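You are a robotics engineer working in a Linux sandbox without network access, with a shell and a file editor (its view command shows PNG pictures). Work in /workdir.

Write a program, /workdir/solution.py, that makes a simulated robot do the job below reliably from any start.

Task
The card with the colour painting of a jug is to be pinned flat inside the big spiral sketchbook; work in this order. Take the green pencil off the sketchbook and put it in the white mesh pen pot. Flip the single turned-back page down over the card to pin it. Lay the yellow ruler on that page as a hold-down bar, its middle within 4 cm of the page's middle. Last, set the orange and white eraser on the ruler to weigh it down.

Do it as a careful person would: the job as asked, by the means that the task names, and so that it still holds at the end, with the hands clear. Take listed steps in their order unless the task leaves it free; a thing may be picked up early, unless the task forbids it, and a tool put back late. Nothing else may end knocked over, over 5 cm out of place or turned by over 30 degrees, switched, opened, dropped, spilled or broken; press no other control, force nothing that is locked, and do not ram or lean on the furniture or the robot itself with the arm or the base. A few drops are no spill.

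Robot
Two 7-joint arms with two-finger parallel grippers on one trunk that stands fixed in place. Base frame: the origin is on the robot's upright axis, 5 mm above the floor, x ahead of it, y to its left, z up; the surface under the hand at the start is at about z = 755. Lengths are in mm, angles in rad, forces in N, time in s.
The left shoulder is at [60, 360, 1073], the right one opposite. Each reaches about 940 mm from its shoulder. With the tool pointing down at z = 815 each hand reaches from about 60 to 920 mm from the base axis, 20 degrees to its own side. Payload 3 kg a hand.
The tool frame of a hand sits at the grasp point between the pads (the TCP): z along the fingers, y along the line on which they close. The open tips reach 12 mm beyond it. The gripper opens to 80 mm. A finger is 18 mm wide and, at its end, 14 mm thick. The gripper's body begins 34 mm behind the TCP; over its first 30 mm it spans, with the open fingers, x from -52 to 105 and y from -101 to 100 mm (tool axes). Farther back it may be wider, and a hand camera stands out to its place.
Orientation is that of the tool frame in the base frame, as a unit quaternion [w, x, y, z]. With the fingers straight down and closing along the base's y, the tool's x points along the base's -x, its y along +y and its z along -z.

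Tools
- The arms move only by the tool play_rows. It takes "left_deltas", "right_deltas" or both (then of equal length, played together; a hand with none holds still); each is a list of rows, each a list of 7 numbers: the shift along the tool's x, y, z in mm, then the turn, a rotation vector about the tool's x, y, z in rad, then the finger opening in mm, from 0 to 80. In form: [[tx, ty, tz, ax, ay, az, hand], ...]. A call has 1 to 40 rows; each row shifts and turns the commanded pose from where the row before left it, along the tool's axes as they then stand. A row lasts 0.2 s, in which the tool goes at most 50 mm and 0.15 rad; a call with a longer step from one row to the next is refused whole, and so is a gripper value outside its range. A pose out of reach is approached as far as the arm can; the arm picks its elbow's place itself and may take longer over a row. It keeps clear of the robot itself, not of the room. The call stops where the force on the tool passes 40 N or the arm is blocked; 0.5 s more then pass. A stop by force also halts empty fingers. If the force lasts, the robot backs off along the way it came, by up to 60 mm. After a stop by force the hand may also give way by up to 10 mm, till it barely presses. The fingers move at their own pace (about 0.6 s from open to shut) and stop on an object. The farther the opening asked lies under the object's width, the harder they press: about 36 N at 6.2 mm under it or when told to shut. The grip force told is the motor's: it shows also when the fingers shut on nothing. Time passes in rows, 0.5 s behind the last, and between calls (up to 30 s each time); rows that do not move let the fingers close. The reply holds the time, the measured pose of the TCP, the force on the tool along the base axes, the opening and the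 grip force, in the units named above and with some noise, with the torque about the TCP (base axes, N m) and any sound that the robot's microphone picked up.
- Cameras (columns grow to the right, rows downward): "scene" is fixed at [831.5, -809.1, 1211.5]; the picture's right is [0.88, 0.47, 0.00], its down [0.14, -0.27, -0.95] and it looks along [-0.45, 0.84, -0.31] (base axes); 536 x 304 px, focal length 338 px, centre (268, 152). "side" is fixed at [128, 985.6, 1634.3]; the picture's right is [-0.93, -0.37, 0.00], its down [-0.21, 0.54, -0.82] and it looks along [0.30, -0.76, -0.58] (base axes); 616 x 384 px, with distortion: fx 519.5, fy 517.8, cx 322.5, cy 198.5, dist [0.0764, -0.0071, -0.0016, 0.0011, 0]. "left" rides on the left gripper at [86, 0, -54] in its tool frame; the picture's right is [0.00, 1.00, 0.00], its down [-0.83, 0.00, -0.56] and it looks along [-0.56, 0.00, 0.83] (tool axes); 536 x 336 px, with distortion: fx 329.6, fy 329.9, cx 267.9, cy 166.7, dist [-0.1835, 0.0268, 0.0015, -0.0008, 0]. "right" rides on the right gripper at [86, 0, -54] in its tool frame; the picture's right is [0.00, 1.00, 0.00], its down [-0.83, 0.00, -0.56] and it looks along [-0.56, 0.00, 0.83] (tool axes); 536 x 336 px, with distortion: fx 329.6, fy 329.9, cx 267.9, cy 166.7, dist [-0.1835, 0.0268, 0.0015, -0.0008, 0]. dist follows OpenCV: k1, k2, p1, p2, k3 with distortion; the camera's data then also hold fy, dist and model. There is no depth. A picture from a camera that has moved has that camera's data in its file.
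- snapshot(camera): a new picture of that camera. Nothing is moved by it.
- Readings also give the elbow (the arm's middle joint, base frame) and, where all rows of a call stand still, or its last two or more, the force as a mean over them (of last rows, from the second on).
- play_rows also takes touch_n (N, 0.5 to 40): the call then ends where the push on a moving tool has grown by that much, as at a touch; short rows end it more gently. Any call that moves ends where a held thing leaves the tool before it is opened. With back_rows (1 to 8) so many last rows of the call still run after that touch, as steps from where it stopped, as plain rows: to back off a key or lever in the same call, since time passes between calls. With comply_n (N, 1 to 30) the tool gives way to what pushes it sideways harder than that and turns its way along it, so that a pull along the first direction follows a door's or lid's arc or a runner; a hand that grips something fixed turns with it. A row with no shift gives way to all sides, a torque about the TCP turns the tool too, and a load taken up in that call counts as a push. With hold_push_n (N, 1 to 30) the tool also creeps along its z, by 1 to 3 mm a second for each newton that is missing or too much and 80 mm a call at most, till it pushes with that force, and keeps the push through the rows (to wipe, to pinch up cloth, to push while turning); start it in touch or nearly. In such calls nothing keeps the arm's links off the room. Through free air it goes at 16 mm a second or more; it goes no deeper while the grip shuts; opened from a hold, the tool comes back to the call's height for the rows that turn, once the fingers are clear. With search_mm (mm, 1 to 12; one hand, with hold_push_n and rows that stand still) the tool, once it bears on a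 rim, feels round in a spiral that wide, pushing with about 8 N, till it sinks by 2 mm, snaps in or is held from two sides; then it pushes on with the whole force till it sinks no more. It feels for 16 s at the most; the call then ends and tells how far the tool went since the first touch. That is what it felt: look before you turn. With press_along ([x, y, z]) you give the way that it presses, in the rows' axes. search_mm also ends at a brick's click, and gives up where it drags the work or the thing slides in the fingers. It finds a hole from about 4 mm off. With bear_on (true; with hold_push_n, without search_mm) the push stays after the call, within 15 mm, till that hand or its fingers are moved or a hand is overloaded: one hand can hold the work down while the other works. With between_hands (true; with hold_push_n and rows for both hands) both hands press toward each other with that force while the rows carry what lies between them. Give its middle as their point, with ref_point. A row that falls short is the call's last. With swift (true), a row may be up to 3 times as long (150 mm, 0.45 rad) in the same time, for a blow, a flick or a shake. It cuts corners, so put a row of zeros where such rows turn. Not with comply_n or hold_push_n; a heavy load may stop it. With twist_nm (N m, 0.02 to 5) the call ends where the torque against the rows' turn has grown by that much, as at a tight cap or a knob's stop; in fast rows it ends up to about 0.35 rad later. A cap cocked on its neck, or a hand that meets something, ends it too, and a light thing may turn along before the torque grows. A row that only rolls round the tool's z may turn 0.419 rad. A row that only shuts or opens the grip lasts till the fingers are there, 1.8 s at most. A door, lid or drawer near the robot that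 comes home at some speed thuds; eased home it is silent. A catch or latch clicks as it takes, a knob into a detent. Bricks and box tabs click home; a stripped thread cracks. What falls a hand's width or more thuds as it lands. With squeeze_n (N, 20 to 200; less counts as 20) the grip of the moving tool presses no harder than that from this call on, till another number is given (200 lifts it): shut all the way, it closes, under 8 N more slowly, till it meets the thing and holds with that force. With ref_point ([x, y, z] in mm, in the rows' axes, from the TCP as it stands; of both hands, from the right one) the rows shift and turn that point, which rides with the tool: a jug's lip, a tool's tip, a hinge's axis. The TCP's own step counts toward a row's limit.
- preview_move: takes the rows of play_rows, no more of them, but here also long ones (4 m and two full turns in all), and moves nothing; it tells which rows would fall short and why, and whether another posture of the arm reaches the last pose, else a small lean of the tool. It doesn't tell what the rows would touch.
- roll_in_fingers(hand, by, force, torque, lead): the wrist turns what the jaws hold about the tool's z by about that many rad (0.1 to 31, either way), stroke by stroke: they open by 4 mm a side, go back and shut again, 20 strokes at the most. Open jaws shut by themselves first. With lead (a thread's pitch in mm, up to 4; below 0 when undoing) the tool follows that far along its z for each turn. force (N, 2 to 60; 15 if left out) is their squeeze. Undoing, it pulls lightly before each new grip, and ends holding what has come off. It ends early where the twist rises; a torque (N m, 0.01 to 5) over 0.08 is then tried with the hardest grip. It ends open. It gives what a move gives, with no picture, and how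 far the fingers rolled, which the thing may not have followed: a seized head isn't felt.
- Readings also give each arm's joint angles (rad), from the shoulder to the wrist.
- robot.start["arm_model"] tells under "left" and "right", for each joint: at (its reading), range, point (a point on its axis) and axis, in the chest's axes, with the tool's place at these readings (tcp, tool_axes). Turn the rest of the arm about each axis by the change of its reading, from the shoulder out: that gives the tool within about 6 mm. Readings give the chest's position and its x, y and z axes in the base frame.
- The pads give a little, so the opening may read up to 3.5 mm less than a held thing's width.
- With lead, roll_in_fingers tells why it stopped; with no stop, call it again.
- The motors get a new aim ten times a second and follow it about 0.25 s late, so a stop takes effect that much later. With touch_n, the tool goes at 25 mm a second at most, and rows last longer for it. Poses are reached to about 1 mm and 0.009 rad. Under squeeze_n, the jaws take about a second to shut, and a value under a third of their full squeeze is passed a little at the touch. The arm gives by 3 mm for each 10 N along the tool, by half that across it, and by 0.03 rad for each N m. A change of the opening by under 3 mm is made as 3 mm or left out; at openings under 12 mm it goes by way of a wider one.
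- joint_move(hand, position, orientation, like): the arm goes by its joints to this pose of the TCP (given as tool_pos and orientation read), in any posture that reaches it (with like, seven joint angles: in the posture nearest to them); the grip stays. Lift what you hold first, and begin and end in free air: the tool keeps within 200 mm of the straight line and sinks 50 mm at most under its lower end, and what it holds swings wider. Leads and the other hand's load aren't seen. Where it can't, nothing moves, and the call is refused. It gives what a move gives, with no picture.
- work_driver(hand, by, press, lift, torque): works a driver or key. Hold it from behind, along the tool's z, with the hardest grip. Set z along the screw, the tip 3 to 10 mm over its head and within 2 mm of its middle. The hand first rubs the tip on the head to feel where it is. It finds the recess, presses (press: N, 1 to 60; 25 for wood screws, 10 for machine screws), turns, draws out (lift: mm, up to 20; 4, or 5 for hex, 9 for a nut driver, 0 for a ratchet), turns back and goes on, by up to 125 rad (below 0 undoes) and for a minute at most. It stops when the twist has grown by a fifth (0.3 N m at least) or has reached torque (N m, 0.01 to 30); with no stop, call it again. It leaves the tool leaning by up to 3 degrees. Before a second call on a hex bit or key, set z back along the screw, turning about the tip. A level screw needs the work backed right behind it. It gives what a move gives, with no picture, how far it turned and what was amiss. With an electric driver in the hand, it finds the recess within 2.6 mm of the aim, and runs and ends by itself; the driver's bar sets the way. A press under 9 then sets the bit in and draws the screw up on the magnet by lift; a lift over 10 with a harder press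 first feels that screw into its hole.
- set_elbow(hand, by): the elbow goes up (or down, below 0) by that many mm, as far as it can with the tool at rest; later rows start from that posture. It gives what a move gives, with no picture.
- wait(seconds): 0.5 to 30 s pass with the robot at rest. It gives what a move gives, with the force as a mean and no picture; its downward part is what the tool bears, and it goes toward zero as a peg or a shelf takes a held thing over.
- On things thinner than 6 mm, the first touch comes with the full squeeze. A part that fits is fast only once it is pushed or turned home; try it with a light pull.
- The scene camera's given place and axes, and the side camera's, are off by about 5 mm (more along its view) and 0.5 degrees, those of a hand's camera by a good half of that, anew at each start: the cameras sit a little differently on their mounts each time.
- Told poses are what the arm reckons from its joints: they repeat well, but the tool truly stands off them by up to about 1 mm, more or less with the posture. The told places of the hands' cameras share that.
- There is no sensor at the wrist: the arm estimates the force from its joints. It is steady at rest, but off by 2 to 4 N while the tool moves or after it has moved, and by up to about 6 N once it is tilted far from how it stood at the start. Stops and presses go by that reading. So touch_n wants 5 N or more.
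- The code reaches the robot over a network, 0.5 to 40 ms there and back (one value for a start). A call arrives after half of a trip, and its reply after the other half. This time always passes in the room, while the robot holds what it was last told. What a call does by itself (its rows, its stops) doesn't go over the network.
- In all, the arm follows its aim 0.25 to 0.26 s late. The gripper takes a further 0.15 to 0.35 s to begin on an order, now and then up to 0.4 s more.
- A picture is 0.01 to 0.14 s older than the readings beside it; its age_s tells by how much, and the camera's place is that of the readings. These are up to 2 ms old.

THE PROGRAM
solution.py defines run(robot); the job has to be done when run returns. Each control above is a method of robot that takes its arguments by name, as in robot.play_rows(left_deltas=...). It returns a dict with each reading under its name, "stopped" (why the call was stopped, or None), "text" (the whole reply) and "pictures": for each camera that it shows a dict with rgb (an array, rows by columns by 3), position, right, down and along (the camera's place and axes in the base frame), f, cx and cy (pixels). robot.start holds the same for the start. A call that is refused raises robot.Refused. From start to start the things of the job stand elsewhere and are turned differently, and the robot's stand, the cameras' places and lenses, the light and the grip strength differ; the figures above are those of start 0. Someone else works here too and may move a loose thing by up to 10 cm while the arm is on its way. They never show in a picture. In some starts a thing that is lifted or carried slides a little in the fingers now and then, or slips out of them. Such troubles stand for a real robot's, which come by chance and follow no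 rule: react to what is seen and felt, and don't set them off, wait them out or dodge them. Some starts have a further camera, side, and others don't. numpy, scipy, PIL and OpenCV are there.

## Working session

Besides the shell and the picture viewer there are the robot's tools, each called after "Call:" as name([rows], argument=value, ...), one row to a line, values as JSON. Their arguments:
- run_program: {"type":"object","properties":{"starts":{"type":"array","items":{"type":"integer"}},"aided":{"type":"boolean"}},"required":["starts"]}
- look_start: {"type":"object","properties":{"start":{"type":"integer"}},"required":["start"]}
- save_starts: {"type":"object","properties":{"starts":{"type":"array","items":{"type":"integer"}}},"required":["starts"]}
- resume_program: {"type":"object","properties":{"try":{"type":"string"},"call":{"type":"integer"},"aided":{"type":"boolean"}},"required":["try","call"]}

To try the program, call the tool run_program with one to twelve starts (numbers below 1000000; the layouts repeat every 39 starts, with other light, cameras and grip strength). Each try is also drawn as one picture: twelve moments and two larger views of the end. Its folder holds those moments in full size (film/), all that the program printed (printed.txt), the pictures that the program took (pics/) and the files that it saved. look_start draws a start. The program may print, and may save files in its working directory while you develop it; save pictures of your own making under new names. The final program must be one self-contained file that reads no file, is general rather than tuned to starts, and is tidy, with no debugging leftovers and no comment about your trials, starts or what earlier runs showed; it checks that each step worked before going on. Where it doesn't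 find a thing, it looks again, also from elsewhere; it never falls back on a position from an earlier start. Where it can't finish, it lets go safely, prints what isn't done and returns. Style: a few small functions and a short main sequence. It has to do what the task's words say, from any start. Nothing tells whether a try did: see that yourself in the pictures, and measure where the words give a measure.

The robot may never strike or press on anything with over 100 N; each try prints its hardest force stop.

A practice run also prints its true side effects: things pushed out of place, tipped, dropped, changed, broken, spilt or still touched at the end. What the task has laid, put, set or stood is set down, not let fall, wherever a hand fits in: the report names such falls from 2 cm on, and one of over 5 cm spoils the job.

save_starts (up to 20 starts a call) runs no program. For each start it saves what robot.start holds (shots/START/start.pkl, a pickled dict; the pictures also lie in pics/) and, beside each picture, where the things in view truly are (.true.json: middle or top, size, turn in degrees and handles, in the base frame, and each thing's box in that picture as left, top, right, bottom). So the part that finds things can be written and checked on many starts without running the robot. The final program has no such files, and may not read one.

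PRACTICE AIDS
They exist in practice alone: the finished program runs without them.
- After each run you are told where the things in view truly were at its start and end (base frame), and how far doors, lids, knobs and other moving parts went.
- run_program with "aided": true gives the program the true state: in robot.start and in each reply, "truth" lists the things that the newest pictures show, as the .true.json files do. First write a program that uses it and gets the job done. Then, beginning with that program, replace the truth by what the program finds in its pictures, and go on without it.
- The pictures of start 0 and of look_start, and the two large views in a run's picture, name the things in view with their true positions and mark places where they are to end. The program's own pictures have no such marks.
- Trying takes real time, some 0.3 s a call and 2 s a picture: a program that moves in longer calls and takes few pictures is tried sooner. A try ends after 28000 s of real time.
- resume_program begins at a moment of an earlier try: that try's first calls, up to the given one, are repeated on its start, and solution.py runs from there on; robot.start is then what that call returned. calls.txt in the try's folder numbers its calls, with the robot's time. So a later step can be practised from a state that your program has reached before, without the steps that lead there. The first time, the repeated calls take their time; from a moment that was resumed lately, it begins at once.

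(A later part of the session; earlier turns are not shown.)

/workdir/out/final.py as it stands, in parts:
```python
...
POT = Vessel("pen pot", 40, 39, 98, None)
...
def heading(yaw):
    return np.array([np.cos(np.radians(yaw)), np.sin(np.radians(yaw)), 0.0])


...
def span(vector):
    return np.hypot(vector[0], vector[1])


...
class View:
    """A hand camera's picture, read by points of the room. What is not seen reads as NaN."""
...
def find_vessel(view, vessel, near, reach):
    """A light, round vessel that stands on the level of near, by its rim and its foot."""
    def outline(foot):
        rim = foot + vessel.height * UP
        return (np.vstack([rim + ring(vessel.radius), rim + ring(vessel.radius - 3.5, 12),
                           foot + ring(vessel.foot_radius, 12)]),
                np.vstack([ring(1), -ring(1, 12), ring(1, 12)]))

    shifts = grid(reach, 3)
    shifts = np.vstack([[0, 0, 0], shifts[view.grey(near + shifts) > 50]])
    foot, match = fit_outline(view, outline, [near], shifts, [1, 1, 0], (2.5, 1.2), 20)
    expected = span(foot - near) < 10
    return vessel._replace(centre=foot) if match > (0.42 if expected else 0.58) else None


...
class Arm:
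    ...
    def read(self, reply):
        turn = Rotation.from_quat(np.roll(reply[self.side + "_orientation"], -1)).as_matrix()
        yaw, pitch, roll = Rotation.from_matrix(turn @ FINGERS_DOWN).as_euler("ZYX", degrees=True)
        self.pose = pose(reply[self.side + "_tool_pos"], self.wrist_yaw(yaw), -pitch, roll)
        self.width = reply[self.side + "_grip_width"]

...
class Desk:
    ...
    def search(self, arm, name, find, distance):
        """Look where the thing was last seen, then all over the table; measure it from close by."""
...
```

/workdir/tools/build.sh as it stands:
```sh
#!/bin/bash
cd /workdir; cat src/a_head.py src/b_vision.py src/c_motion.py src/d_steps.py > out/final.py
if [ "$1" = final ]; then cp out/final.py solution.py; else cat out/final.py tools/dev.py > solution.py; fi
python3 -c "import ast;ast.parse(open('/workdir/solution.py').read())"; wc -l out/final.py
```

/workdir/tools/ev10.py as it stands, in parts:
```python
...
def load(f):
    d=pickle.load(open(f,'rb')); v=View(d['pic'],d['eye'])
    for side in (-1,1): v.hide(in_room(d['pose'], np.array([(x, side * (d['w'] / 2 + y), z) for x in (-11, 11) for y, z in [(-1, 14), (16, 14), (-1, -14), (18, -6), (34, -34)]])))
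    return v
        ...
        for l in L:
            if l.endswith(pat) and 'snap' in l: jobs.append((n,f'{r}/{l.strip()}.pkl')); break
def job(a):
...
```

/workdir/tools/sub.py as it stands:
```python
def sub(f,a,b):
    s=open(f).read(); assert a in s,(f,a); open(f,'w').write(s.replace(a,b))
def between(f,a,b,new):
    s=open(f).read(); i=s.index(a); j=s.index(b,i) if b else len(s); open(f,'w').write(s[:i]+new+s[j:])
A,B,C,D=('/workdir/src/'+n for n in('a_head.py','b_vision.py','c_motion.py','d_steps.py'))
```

Call:
run_program(starts=[339663,994008,158276,414102,682654,50731,76054,861268,562013,98802,383552,611197])

```text
start 339663: the program ran to its end; ended at 365 s after 223 calls; force stops 0; side effects: none; picture: runs/022_start339663/film.png
truly, at the start (base frame, mm): pencil middle [464.0, 42.0, 772.0], turned 89.0 degrees; pen pot middle [743.0, 415.0, 805.0], turned 18.0 degrees; top sketchbook page middle [540.0, -188.0, 818.0], turned to 151.7 degrees (shut 0.0, open 178.0); ruler middle [421.0, -288.0, 757.0], turned 25.0 degrees; spiral sketchbook middle [544.0, 26.0, 766.0], turned 89.0 degrees; eraser middle [501.0, 228.0, 762.0], turned -117.0 degrees; rinse cup middle [644.0, -251.0, 794.0], turned 89.0 degrees; used sap green paint pan middle [760.0, -190.0, 771.0], turned -91.0 degrees; used umber paint pan middle [760.0, -208.0, 771.0], turned -91.0 degrees; used sienna paint pan middle [760.0, -171.0, 771.0], turned -91.0 degrees; used olive paint pan middle [759.0, -227.0, 771.0], turned -91.0 degrees; used sepia paint pan middle [759.0, -245.0, 771.0], turned -91.0 degrees; used slate paint pan middle [759.0, -264.0, 771.0], turned -91.0 degrees
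truly, at the end (base frame, mm): pencil middle [754.0, 402.0, 832.0], turned -38.0 degrees; pen pot middle [743.0, 415.0, 805.0], turned 18.0 degrees; top sketchbook page middle [544.0, 31.0, 770.0], turned to 0.4 degrees (shut 0.0, open 178.0); ruler middle [542.0, 33.0, 771.0], turned -1.0 degrees; spiral sketchbook middle [544.0, 26.0, 766.0], turned 89.0 degrees; eraser middle [541.0, 33.0, 778.0], turned 179.0 degrees
truly, parts that move: top sketchbook page turns from 0 (shut) to 178 (open) degrees: 151.7 at the start, 0.4 to 151.7 on the way, 0.4 at the end; water mister trigger turns from 0 (shut) to 20 (open) degrees: -0 at the start, -0 to -0 on the way, -0 at the end
pot_pencil: the pen pot is no longer where it was seen
Done.

start 994008: the program ran to its end; ended at 279 s after 177 calls; force stops 0; side effects: none; picture: runs/022_start994008/film.png
truly, at the start (base frame, mm): pencil middle [431.0, 94.0, 772.0], turned 94.0 degrees; pen pot middle [776.0, 406.0, 805.0], turned -86.0 degrees; top sketchbook page middle [526.0, -129.0, 818.0], turned to 151.7 degrees (shut 0.0, open 178.0); ruler middle [450.0, -309.0, 758.0], turned 65.0 degrees; spiral sketchbook middle [511.0, 85.0, 766.0], turned 94.0 degrees; eraser middle [332.0, 482.0, 762.0], turned 62.0 degrees; rinse cup middle [635.0, -182.0, 794.0], turned 94.0 degrees; used sienna paint pan middle [744.0, -93.0, 771.0], turned -86.0 degrees; used sap green paint pan middle [745.0, -111.0, 771.0], turned -86.0 degrees; used umber paint pan middle [746.0, -130.0, 771.0], turned -86.0 degrees; used olive paint pan middle [748.0, -149.0, 771.0], turned -86.0 degrees; used teal paint pan middle [765.0, -92.0, 771.0], turned -86.0 degrees; used sky blue paint pan middle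 [766.0, -110.0, 771.0], turned -86.0 degrees; used indigo paint pan middle [767.0, -129.0, 771.0], turned -86.0 degrees; used sepia paint pan middle [749.0, -167.0, 771.0], turned -86.0 degrees; used turquoise paint pan middle [768.0, -147.0, 771.0], turned -86.0 degrees
truly, at the end (base frame, mm): pencil middle [791.0, 398.0, 832.0], turned -35.0 degrees; pen pot middle [776.0, 406.0, 805.0], turned -86.0 degrees; top sketchbook page middle [511.0, 90.0, 770.0], turned to 0.4 degrees (shut 0.0, open 178.0); ruler middle [510.0, 89.0, 771.0], turned 3.0 degrees; spiral sketchbook middle [512.0, 85.0, 766.0], turned 94.0 degrees; eraser middle [506.0, 87.0, 779.0], turned 3.0 degrees
truly, parts that move: top sketchbook page turns from 0 (shut) to 178 (open) degrees: 151.7 at the start, 0.4 to 151.7 on the way, 0.4 at the end; water mister trigger turns from 0 (shut) to 20 (open) degrees: -0 at the start, -0 to -0 on the way, -0 at the end
Done.

start 158276: the program ran to its end; ended at 293 s after 196 calls; force stops 0; side effects: none; picture: runs/022_start158276/film.png
truly, at the start (base frame, mm): pencil middle [459.0, 132.0, 780.0], turned 91.0 degrees; pen pot middle [529.0, 405.0, 812.0], turned 84.0 degrees; top sketchbook page middle [543.0, -96.0, 825.0], turned to 151.7 degrees (shut 0.0, open 178.0); ruler middle [509.0, -395.0, 765.0], turned 88.0 degrees; spiral sketchbook middle [539.0, 118.0, 773.0], turned 91.0 degrees; eraser middle [539.0, 512.0, 769.0], turned -100.0 degrees; rinse cup middle [649.0, -154.0, 801.0], turned 91.0 degrees
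truly, at the end (base frame, mm): pencil middle [545.0, 400.0, 840.0], turned -37.0 degrees; pen pot middle [529.0, 405.0, 812.0], turned 84.0 degrees; top sketchbook page middle [539.0, 124.0, 777.0], turned to 0.4 degrees (shut 0.0, open 178.0); ruler middle [538.0, 121.0, 778.0], turned 1.0 degrees; spiral sketchbook middle [539.0, 118.0, 773.0], turned 91.0 degrees; eraser middle [537.0, 125.0, 786.0], turned 1.0 degrees; black drawing pen middle [577.0, -706.0, 769.0], turned 91.0 degrees
truly, parts that move: top sketchbook page turns from 0 (shut) to 178 (open) degrees: 151.7 at the start, 0.4 to 151.7 on the way, 0.4 at the end; travel journal cover turns from 0 (shut) to 174 (open) degrees: 135 at the start, 135 to 135 on the way, 135 at the end
lay_ruler: the fingers did not close on the thing
Done.

start 414102: the program ran to its end; ended at 320 s after 213 calls; force stops 0; side effects: none; picture: runs/022_start414102/film.png
truly, at the start (base frame, mm): pencil middle [455.0, 60.0, 769.0], turned 85.0 degrees; pen pot middle [748.0, 224.0, 802.0], turned 3.0 degrees; top sketchbook page middle [516.0, -176.0, 815.0], turned to 151.7 degrees (shut 0.0, open 178.0); ruler middle [341.0, -243.0, 754.0], turned 84.0 degrees; spiral sketchbook middle [534.0, 38.0, 762.0], turned 85.0 degrees; eraser middle [409.0, 278.0, 758.0], turned -40.0 degrees; rinse cup middle [616.0, -244.0, 790.0], turned 85.0 degrees; used slate paint pan middle [729.0, -265.0, 768.0], turned -95.0 degrees; used sepia paint pan middle [731.0, -247.0, 768.0], turned -95.0 degrees; used black paint pan middle [728.0, -284.0, 768.0], turned -95.0 degrees; used olive paint pan middle [732.0, -228.0, 768.0], turned -95.0 degrees; used umber paint pan middle [734.0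, -210.0, 768.0], turned -95.0 degrees; round paint brush middle [689.0, -336.0, 756.0], turned 167.0 degrees; used sap green paint pan middle [736.0, -191.0, 768.0], turned -95.0 degrees; wash brush middle [676.0, -365.0, 756.0], turned -180.0 degrees; used sienna paint pan middle [737.0, -173.0, 768.0], turned -95.0 degrees
truly, at the end (base frame, mm): pencil middle [756.0, 210.0, 828.0], turned -53.0 degrees; pen pot middle [748.0, 224.0, 802.0], turned 3.0 degrees; top sketchbook page middle [535.0, 48.0, 766.0], turned to 0.4 degrees (shut 0.0, open 178.0); ruler middle [530.0, 44.0, 768.0], turned -5.0 degrees; spiral sketchbook middle [535.0, 42.0, 762.0], turned 85.0 degrees; eraser middle [527.0, 45.0, 775.0], turned -5.0 degrees; black drawing pen middle [488.0, -786.0, 758.0], turned 85.0 degrees
truly, parts that move: top sketchbook page turns from 0 (shut) to 178 (open) degrees: 151.7 at the start, 0.4 to 151.7 on the way, 0.4 at the end; water mister trigger turns from 0 (shut) to 20 (open) degrees: -0 at the start, -0 to -0 on the way, -0 at the end
lay_ruler: stopped in row 5 (right hand): the held thing left the tool; the commanded pose is now the measured one
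lay_ruler: the ruler is no longer where it was seen
Done.

start 682654: the program ran to its end; ended at 325 s after 213 calls; force stops 0; side effects: none; picture: runs/022_start682654/film.png
truly, at the start (base frame, mm): pencil middle [422.0, 78.0, 772.0], turned 91.0 degrees; pen pot middle [432.0, 346.0, 804.0], turned 130.0 degrees; top sketchbook page middle [508.0, -150.0, 817.0], turned to 151.7 degrees (shut 0.0, open 178.0); ruler middle [466.0, -458.0, 757.0], turned 101.0 degrees; spiral sketchbook middle [503.0, 64.0, 765.0], turned 91.0 degrees; eraser middle [507.0, 487.0, 761.0], turned -121.0 degrees; rinse cup middle [614.0, -208.0, 793.0], turned 91.0 degrees; used umber paint pan middle [728.0, -161.0, 770.0], turned -89.0 degrees; used sap green paint pan middle [727.0, -142.0, 770.0], turned -89.0 degrees; used olive paint pan middle [728.0, -180.0, 770.0], turned -89.0 degrees; used sienna paint pan middle [727.0, -124.0, 770.0], turned -89.0 degrees; used sepia paint pan middle [729.0, -198.0, 770.0], turned -89.0 degrees; used slate paint pan middle [729.0, -217.0, 770.0], turned -89.0 degrees; used indigo paint pan middle [749.0, -160.0, 770.0], turned -89.0 degrees; used sky blue paint pan middle [748.0, -142.0, 770.0], turned -89.0 degrees; used turquoise paint pan middle [749.0, -179.0, 770.0], turned -89.0 degrees
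truly, at the end (base frame, mm): pencil middle [436.0, 330.0, 831.0], turned -81.0 degrees; pen pot middle [432.0, 346.0, 804.0], turned 130.0 degrees; top sketchbook page middle [502.0, 69.0, 769.0], turned to 0.4 degrees (shut 0.0, open 178.0); ruler middle [498.0, 81.0, 770.0], turned 2.0 degrees; spiral sketchbook middle [503.0, 64.0, 765.0], turned 91.0 degrees; eraser middle [497.0, 80.0, 778.0], turned -178.0 degrees; black drawing pen middle [545.0, -760.0, 761.0], turned 91.0 degrees
truly, parts that move: top sketchbook page turns from 0 (shut) to 178 (open) degrees: 151.7 at the start, 0.4 to 151.7 on the way, 0.4 at the end
pot_pencil: the pencil is no longer where it was seen
lay_ruler: stopped in row 6 (right hand): the held thing left the tool; the commanded pose is now the measured one
Done.

start 50731: the program ran to its end; ended at 321 s after 209 calls; force stops 0; side effects: none; picture: runs/022_start50731/film.png
truly, at the start (base frame, mm): pencil middle [463.0, 79.0, 777.0], turned 94.0 degrees; pen pot middle [626.0, 268.0, 810.0], turned 108.0 degrees; top sketchbook page middle [560.0, -144.0, 823.0], turned to 151.7 degrees (shut 0.0, open 178.0); ruler middle [436.0, -442.0, 762.0], turned -121.0 degrees; spiral sketchbook middle [544.0, 70.0, 770.0], turned 94.0 degrees; eraser middle [484.0, 329.0, 766.0], turned -144.0 degrees; rinse cup middle [669.0, -197.0, 798.0], turned 94.0 degrees
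truly, at the end (base frame, mm): pencil middle [637.0, 256.0, 837.0], turned -56.0 degrees; pen pot middle [626.0, 267.0, 810.0], turned 108.0 degrees; top sketchbook page middle [544.0, 75.0, 774.0], turned to 0.4 degrees (shut 0.0, open 178.0); ruler middle [540.0, 74.0, 776.0], turned -176.0 degrees; spiral sketchbook middle [544.0, 70.0, 770.0], turned 94.0 degrees; eraser middle [538.0, 69.0, 783.0], turned 3.0 degrees
truly, parts that move: top sketchbook page turns from 0 (shut) to 178 (open) degrees: 151.7 at the start, 0.4 to 151.7 on the way, 0.4 at the end
lay_ruler: stopped in row 15 (right hand): the held thing left the tool; the commanded pose is now the measured one
lay_ruler: the ruler is no longer where it was seen
Done.

start 76054: the program ran to its end; ended at 274 s after 176 calls; force stops 0; side effects: none; picture: runs/022_start76054/film.png
truly, at the start (base frame, mm): pencil middle [507.0, 81.0, 778.0], turned 91.0 degrees; pen pot middle [890.0, 318.0, 811.0], turned -73.0 degrees; top sketchbook page middle [591.0, -147.0, 824.0], turned to 151.7 degrees (shut 0.0, open 178.0); ruler middle [522.0, -446.0, 764.0], turned -47.0 degrees; spiral sketchbook middle [587.0, 67.0, 772.0], turned 91.0 degrees; eraser middle [552.0, 310.0, 768.0], turned 36.0 degrees; painted jug card middle [617.0, 73.0, 775.0], turned 91.0 degrees
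truly, at the end (base frame, mm): pencil middle [904.0, 310.0, 838.0], turned -30.0 degrees; pen pot middle [890.0, 318.0, 811.0], turned -73.0 degrees; top sketchbook page middle [587.0, 73.0, 776.0], turned to 0.4 degrees (shut 0.0, open 178.0); ruler middle [582.0, 71.0, 777.0], turned -179.0 degrees; spiral sketchbook middle [587.0, 68.0, 772.0], turned 91.0 degrees; eraser middle [582.0, 71.0, 785.0], turned 1.0 degrees
truly, parts that move: top sketchbook page turns from 0 (shut) to 178 (open) degrees: 151.7 at the start, 0.4 to 151.7 on the way, 0.4 at the end; water mister trigger turns from 0 (shut) to 20 (open) degrees: -0 at the start, -0 to -0 on the way, -0 at the end
Done.

start 861268: the program ran to its end; ended at 304 s after 202 calls; force stops 0; side effects: none; picture: runs/022_start861268/film.png
truly, at the start (base frame, mm): pencil middle [463.0, 79.0, 768.0], turned 94.0 degrees; pen pot middle [626.0, 268.0, 800.0], turned 108.0 degrees; top sketchbook page middle [560.0, -144.0, 813.0], turned to 151.7 degrees (shut 0.0, open 178.0); ruler middle [436.0, -442.0, 753.0], turned -121.0 degrees; spiral sketchbook middle [544.0, 70.0, 761.0], turned 94.0 degrees; eraser middle [484.0, 329.0, 757.0], turned -144.0 degrees; rinse cup middle [669.0, -197.0, 789.0], turned 94.0 degrees; painted jug card middle [574.0, 77.0, 764.0], turned 94.0 degrees; wash brush middle [747.0, -306.0, 755.0], turned -171.0 degrees; used slate paint pan middle [784.0, -200.0, 766.0], turned -86.0 degrees; round paint brush middle [755.0, -276.0, 755.0], turned 176.0 degrees; used black paint pan middle [785.0, -218.0, 766.0], turned -86.0 degrees; used sepia paint pan middle [783.0, -181.0, 766.0], turned -86.0 degrees; used olive paint pan middle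 [781.0, -163.0, 766.0], turned -86.0 degrees
truly, at the end (base frame, mm): pencil middle [637.0, 255.0, 827.0], turned -55.0 degrees; pen pot middle [626.0, 268.0, 800.0], turned 108.0 degrees; top sketchbook page middle [544.0, 75.0, 765.0], turned to 0.4 degrees (shut 0.0, open 178.0); ruler middle [545.0, 76.0, 766.0], turned -176.0 degrees; spiral sketchbook middle [544.0, 70.0, 761.0], turned 94.0 degrees; eraser middle [542.0, 73.0, 774.0], turned 4.0 degrees
truly, parts that move: top sketchbook page turns from 0 (shut) to 178 (open) degrees: 151.7 at the start, 0.4 to 151.7 on the way, 0.4 at the end
lay_ruler: stopped in row 18 (right hand): the held thing left the tool; the commanded pose is now the measured one
Done.

start 562013: the program ran to its end; ended at 306 s after 193 calls; force stops 0; side effects: none; picture: runs/022_start562013/film.png
truly, at the start (base frame, mm): pencil middle [500.0, 87.0, 783.0], turned 85.0 degrees; pen pot middle [468.0, 375.0, 815.0], turned -172.0 degrees; top sketchbook page middle [558.0, -149.0, 828.0], turned to 151.7 degrees (shut 0.0, open 178.0); ruler middle [469.0, -371.0, 768.0], turned -116.0 degrees; spiral sketchbook middle [578.0, 64.0, 776.0], turned 85.0 degrees; eraser middle [631.0, 403.0, 772.0], turned 180.0 degrees; rinse cup middle [657.0, -219.0, 804.0], turned 85.0 degrees; used olive paint pan middle [774.0, -204.0, 781.0], turned -95.0 degrees; used sepia paint pan middle [772.0, -223.0, 781.0], turned -95.0 degrees; used umber paint pan middle [775.0, -186.0, 781.0], turned -95.0 degrees; used slate paint pan middle [770.0, -241.0, 781.0], turned -95.0 degrees; used sap green paint pan middle [777.0, -167.0, 781.0], turned -95.0 degrees; used black paint pan middle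 [768.0, -260.0, 781.0], turned -95.0 degrees; used sienna paint pan middle [779.0, -148.0, 781.0], turned -95.0 degrees; used turquoise paint pan middle [794.0, -206.0, 781.0], turned -95.0 degrees; used mint green paint pan middle [792.0, -224.0, 781.0], turned -95.0 degrees
truly, at the end (base frame, mm): pencil middle [475.0, 361.0, 842.0], turned -63.0 degrees; pen pot middle [467.0, 375.0, 815.0], turned -172.0 degrees; top sketchbook page middle [578.0, 70.0, 780.0], turned to 0.4 degrees (shut 0.0, open 178.0); ruler middle [578.0, 68.0, 781.0], turned 175.0 degrees; spiral sketchbook middle [578.0, 64.0, 776.0], turned 85.0 degrees; eraser middle [576.0, 71.0, 789.0], turned -5.0 degrees; black drawing pen middle [523.0, -759.0, 772.0], turned 85.0 degrees
truly, parts that move: top sketchbook page turns from 0 (shut) to 178 (open) degrees: 151.7 at the start, 0.4 to 151.7 on the way, 0.4 at the end
set_eraser: the eraser is no longer where it was seen
Done.

start 98802: the program ran to its end; ended at 277 s after 177 calls; force stops 1, the hardest at 40 N; side effects: none; picture: runs/022_start98802/film.png
truly, at the start (base frame, mm): pencil middle [431.0, 94.0, 773.0], turned 94.0 degrees; pen pot middle [776.0, 406.0, 806.0], turned -86.0 degrees; top sketchbook page middle [526.0, -129.0, 819.0], turned to 151.7 degrees (shut 0.0, open 178.0); ruler middle [450.0, -309.0, 758.0], turned 65.0 degrees; spiral sketchbook middle [511.0, 85.0, 766.0], turned 94.0 degrees; eraser middle [332.0, 482.0, 762.0], turned 62.0 degrees; rinse cup middle [635.0, -182.0, 794.0], turned 94.0 degrees; used sap green paint pan middle [745.0, -111.0, 772.0], turned -86.0 degrees; used umber paint pan middle [746.0, -130.0, 772.0], turned -86.0 degrees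; used sienna paint pan middle [744.0, -93.0, 772.0], turned -86.0 degrees; used olive paint pan middle [748.0, -149.0, 772.0], turned -86.0 degrees; used sepia paint pan middle [749.0, -167.0, 772.0], turned -86.0 degrees; used sky blue paint pan middle [766.0, -110.0, 772.0], turned -86.0 degrees; used indigo paint pan middle [767.0, -129.0, 772.0], turned -86.0 degrees; used teal paint pan middle [765.0, -92.0, 772.0], turned -86.0 degrees; used slate paint pan middle [750.0, -186.0, 772.0], turned -86.0 degrees
truly, at the end (base frame, mm): pencil middle [790.0, 397.0, 833.0], turned -33.0 degrees; pen pot middle [776.0, 406.0, 806.0], turned -86.0 degrees; top sketchbook page middle [511.0, 95.0, 770.0], turned to 0.4 degrees (shut 0.0, open 178.0); ruler middle [506.0, 96.0, 772.0], turned 4.0 degrees; spiral sketchbook middle [512.0, 89.0, 766.0], turned 94.0 degrees; eraser middle [505.0, 96.0, 779.0], turned 3.0 degrees
truly, parts that move: top sketchbook page turns from 0 (shut) to 178 (open) degrees: 151.7 at the start, 0.4 to 151.7 on the way, 0.4 at the end; water mister trigger turns from 0 (shut) to 20 (open) degrees: -0 at the start, -0 to -0 on the way, -0 at the end
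Done.

start 383552: the program ran to its end; ended at 292 s after 198 calls; force stops 0; side effects: none; picture: runs/022_start383552/film.png
truly, at the start (base frame, mm): pencil middle [382.0, 10.0, 773.0], turned 92.0 degrees; pen pot middle [573.0, 488.0, 806.0], turned -50.0 degrees; top sketchbook page middle [472.0, -216.0, 819.0], turned to 151.7 degrees (shut 0.0, open 178.0); ruler middle [360.0, -484.0, 758.0], turned -27.0 degrees; spiral sketchbook middle [462.0, -2.0, 767.0], turned 92.0 degrees; eraser middle [303.0, 244.0, 763.0], turned 101.0 degrees; rinse cup middle [579.0, -272.0, 795.0], turned 92.0 degrees; used sap green paint pan middle [691.0, -204.0, 772.0], turned -88.0 degrees; used umber paint pan middle [692.0, -223.0, 772.0], turned -88.0 degrees; used sienna paint pan middle [690.0, -186.0, 772.0], turned -88.0 degrees; used olive paint pan middle [693.0, -241.0, 772.0], turned -88.0 degrees; used sky blue paint pan middle [712.0, -203.0, 772.0], turned -88.0 degrees; used indigo paint pan middle [713.0, -222.0, 772.0], turned -88.0 degrees; used sepia paint pan middle [694.0, -260.0, 772.0], turned -88.0 degrees; used teal paint pan middle [711.0, -185.0, 772.0], turned -88.0 degrees; used turquoise paint pan middle [713.0, -240.0, 772.0], turned -88.0 degrees
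truly, at the end (base frame, mm): pencil middle [588.0, 482.0, 833.0], turned -29.0 degrees; pen pot middle [573.0, 488.0, 806.0], turned -50.0 degrees; top sketchbook page middle [462.0, 3.0, 771.0], turned to 0.4 degrees (shut 0.0, open 178.0); ruler middle [462.0, 2.0, 772.0], turned 3.0 degrees; spiral sketchbook middle [462.0, -2.0, 767.0], turned 92.0 degrees; eraser middle [460.0, 3.0, 779.0], turned -177.0 degrees
truly, parts that move: top sketchbook page turns from 0 (shut) to 178 (open) degrees: 151.7 at the start, 0.4 to 151.7 on the way, 0.4 at the end
lay_ruler: stopped in row 19 (right hand): the held thing left the tool; the commanded pose is now the measured one
Done.

start 611197: the program ran to its end; ended at 272 s after 176 calls; force stops 1, the hardest at 40 N; side effects: none; picture: runs/022_start611197/film.png
truly, at the start (base frame, mm): pencil middle [441.0, 62.0, 771.0], turned 87.0 degrees; pen pot middle [747.0, 243.0, 804.0], turned 100.0 degrees; top sketchbook page middle [510.0, -171.0, 817.0], turned to 151.7 degrees (shut 0.0, open 178.0); ruler middle [377.0, -270.0, 756.0], turned 34.0 degrees; spiral sketchbook middle [520.0, 42.0, 764.0], turned 87.0 degrees; eraser middle [632.0, 363.0, 760.0], turned -13.0 degrees; painted jug card middle [550.0, 47.0, 767.0], turned 87.0 degrees; rinse cup middle [612.0, -237.0, 792.0], turned 87.0 degrees
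truly, at the end (base frame, mm): pencil middle [758.0, 230.0, 830.0], turned -49.0 degrees; pen pot middle [747.0, 243.0, 804.0], turned 100.0 degrees; top sketchbook page middle [520.0, 48.0, 768.0], turned to 0.4 degrees (shut 0.0, open 178.0); ruler middle [519.0, 46.0, 770.0], turned -3.0 degrees; spiral sketchbook middle [520.0, 42.0, 764.0], turned 87.0 degrees; eraser middle [518.0, 45.0, 777.0], turned -3.0 degrees; black drawing pen middle [504.0, -782.0, 760.0], turned 87.0 degrees
truly, parts that move: top sketchbook page turns from 0 (shut) to 178 (open) degrees: 151.7 at the start, 0.4 to 151.7 on the way, 0.4 at the end; water mister trigger turns from 0 (shut) to 20 (open) degrees: -0 at the start, -0 to -0 on the way, -0 at the end
Done.
```

```bash
cd /workdir && cp solution.py /tmp/solution_022.py; rm -rf /tmp/src_022; cp -r src /tmp/src_022; ls runs/022_start339663/pics | grep right | grep png | tr '\n' ' '; echo; grep snapshot runs/022_start339663/calls.txt | head -32 | tr '\n' ';'
```

```text
000_right.png 005_right.png 009_right.png 013_right.png 016_right.png 084_right.png 088_right.png 134_right.png 138_right.png 154_right.png 166_right.png 169_right.png 172_right.png 175_right.png 178_right.png 181_right.png 187_right.png 207_right.png 210_right.png 
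4 6.3 s snapshot;7 12.3 s snapshot;10 16.8 s snapshot;13 21.8 s snapshot;17 31.7 s snapshot;20 33.9 s snapshot;23 36.7 s snapshot;26 43.1 s snapshot;29 47.8 s snapshot;32 52.5 s snapshot;35 55.3 s snapshot;37 56.5 s snapshot;40 59.9 s snapshot;43 64.4 s snapshot;47 71.3 s snapshot;67 104.3 s snapshot;71 107.3 s snapshot;79 147.2 s snapshot;81 148.4 s snapshot;84 152.2 s snapshot;87 154.4 s snapshot;91 160.5 s snapshot;110 189.0 s snapshot;114 192.1 s snapshot;122 207.8 s snapshot;124 209.1 s snapshot;128 217.2 s snapshot;138 243.1 s snapshot;140 246.3 s snapshot;143 248.7 s snapshot;146 251.8 s snapshot;149 255.9 s snapshot;
```

View /workdir/runs/022_start339663/film.png

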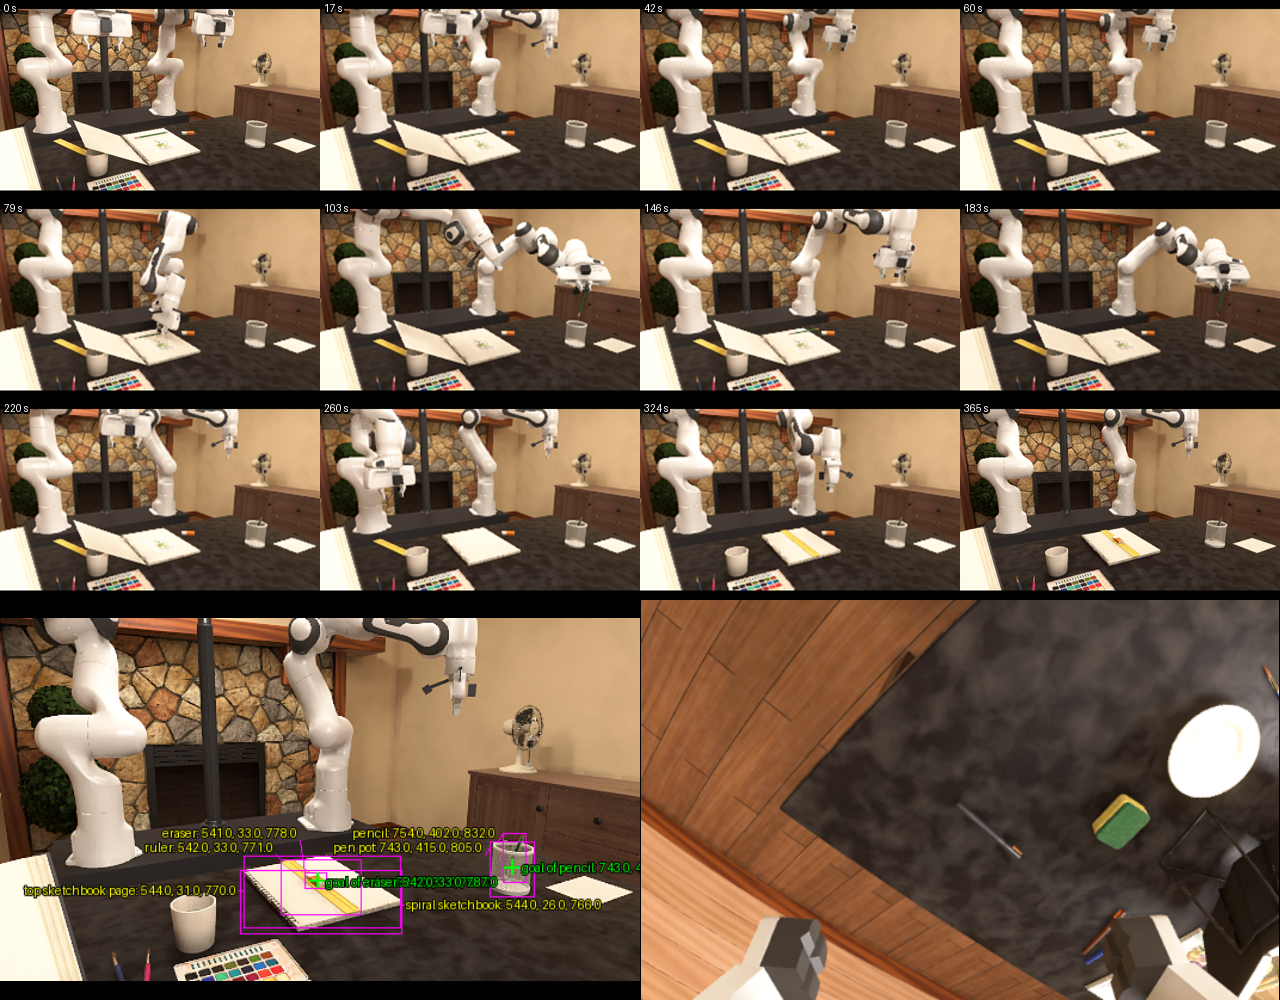

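```bash
cd /workdir && rm -f out/m.png; python3 - <<'E'
import json
exec(open('/workdir/out/final.py').read())
np.set_printoptions(precision=1,suppress=True)
_f=fit_outline
def fit_outline(*a):
    r=_f(*a); print('  fit',r); return r
t=[]
for n in ('084','088','134','138'):
    d=json.load(open(f'runs/022_start339663/pics/{n}_right.json')); im=cv2.imread(f'runs/022_start339663/pics/{n}_right.png'); d['rgb']=im[:,:,::-1]
    v=View(d,np.array(d['position'])); print(n); find_vessel(v,POT,np.array([743,415,756.]),150)
    t.append(cv2.resize(im[40:240,170:370],None,fx=1.6,fy=1.6))
cv2.imwrite('out/m.png',np.hstack(t))
E
for r in $(ls runs | grep '^0\(18\|20\|21\)'); do python3 - $r <<'E'
import sys,re,numpy as np
L=open(f'/workdir/runs/{sys.argv[1]}/printed.txt').read().split('\n'); o=[]
for i,l in enumerate(L):
    if 'snap' in l and (l.endswith('.pot') or 'from_side' in l):
        p=np.array(re.search(r'array\(\[(.*?)\]',L[i+1])[1].split(','),float)
        if 'from_side' in l: o.append('%.0f/%s'%(np.linalg.norm(p-q),re.search(r'float32\(0(\...)',L[i+1])[1]))
        else: q=p
print(' '.join(o[:2]),end=' | ')
E
done
```

```text
084
  fit (array([751.3, 423.4, 756. ]), np.float32(0.4566785))
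088
  fit (array([753.2, 425.6, 756. ]), np.float32(0.5055354))
134
  fit (array([750.6, 423.1, 756. ]), np.float32(0.4597197))
138
  fit (array([753.3, 423.9, 756. ]), np.float32(0.5018412))
4/.59 4/.51 | 7/.82 6/.73 | 11/.75 11/.79 | 5/.74 5/.71 | 12/.77 12/.72 | 8/.81 | 5/.75 5/.69 | 10/.70 9/.67 | 5/.71 5/.71 | 6/.76 6/.73 | 7/.71 8/.65 | 4/.79 3/.63 | 4/.77 4/.79 | 5/.68 5/.68 | 8/.83 8/.74 | 12/.69 12/.63 | 3/.74 3/.70 | 9/.68 9/.55 | 21/.72 23/.67 | 4/.66 5/.63 | 5/.81 5/.82 | 8/.65 8/.56 | 10/.78 11/.75 | 21/.75 21/.71 | 10/.68 10/.67 | 6/.84 6/.70 | 2/.66 2/.65 | 5/.79 5/.80 | 5/.72 5/.72 | 5/.74 4/.68 | 4/.77 5/.70 | 5/.64 5/.61 | 4/.80 5/.70 | 7/.85 7/.74 | 
```

View /workdir/out/m.png

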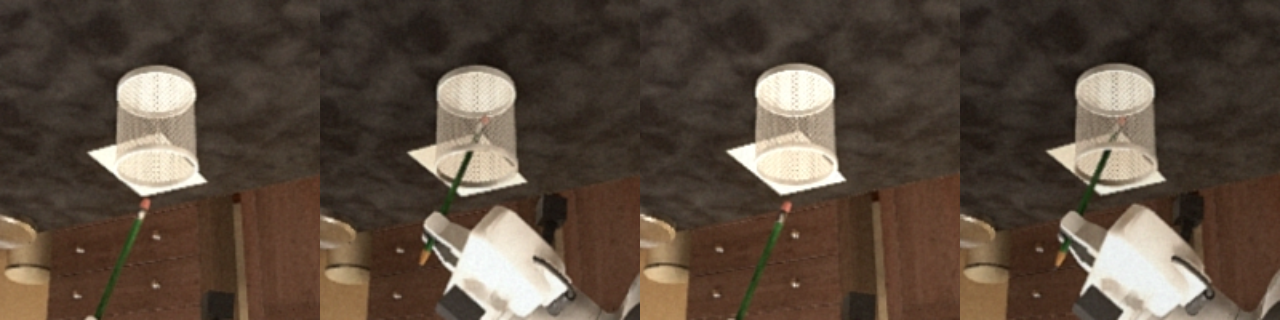

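```bash
cd /workdir && PYTHONPATH=tools python3 - <<'E'
from sub import *
sub(B,'expected = span(foot - near) < 10','expected = span(foot - near) < 26')
sub(B,'(0.42 if expected else 0.58)','(0.38 if expected else 0.58)')
E
tools/build.sh final; cat > tools/ev11.py <<'E'
exec(open('/workdir/tools/ev10.py').read().split("jobs=[]")[0])
import collections
rng=np.random.default_rng(0); C=collections.Counter()
for r in sorted(glob.glob('runs/018_*')+glob.glob('runs/02[01]_*')):
    L=open(r+'/printed.txt').read().split('\n')
    for i,l in enumerate(L):
        if 'snap' in l and 'from_side' in l:
            p=np.array(re.search(r'array\(\[(.*?)\]',L[i+1])[1].split(','),float); v=load(f'{r}/{l.strip()}.pkl')
            for d in (12,40,60,80,100):
                k=find_vessel(v,POT,p+d*heading(rng.uniform(0,360)),150)
                res='none' if k is None else 'ok' if span(k.centre-p)<8 else 'WRONG'; C[d,res]+=1
                if res=='WRONG': print(r,l,d,k.centre-p)
print(sorted(C.items()))
E
python3 tools/ev11.py
```

```text
930 out/final.py
[((12, 'ok'), 73), ((40, 'none'), 3), ((40, 'ok'), 70), ((60, 'none'), 3), ((60, 'ok'), 70), ((80, 'none'), 3), ((80, 'ok'), 70), ((100, 'none'), 3), ((100, 'ok'), 70)]
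```

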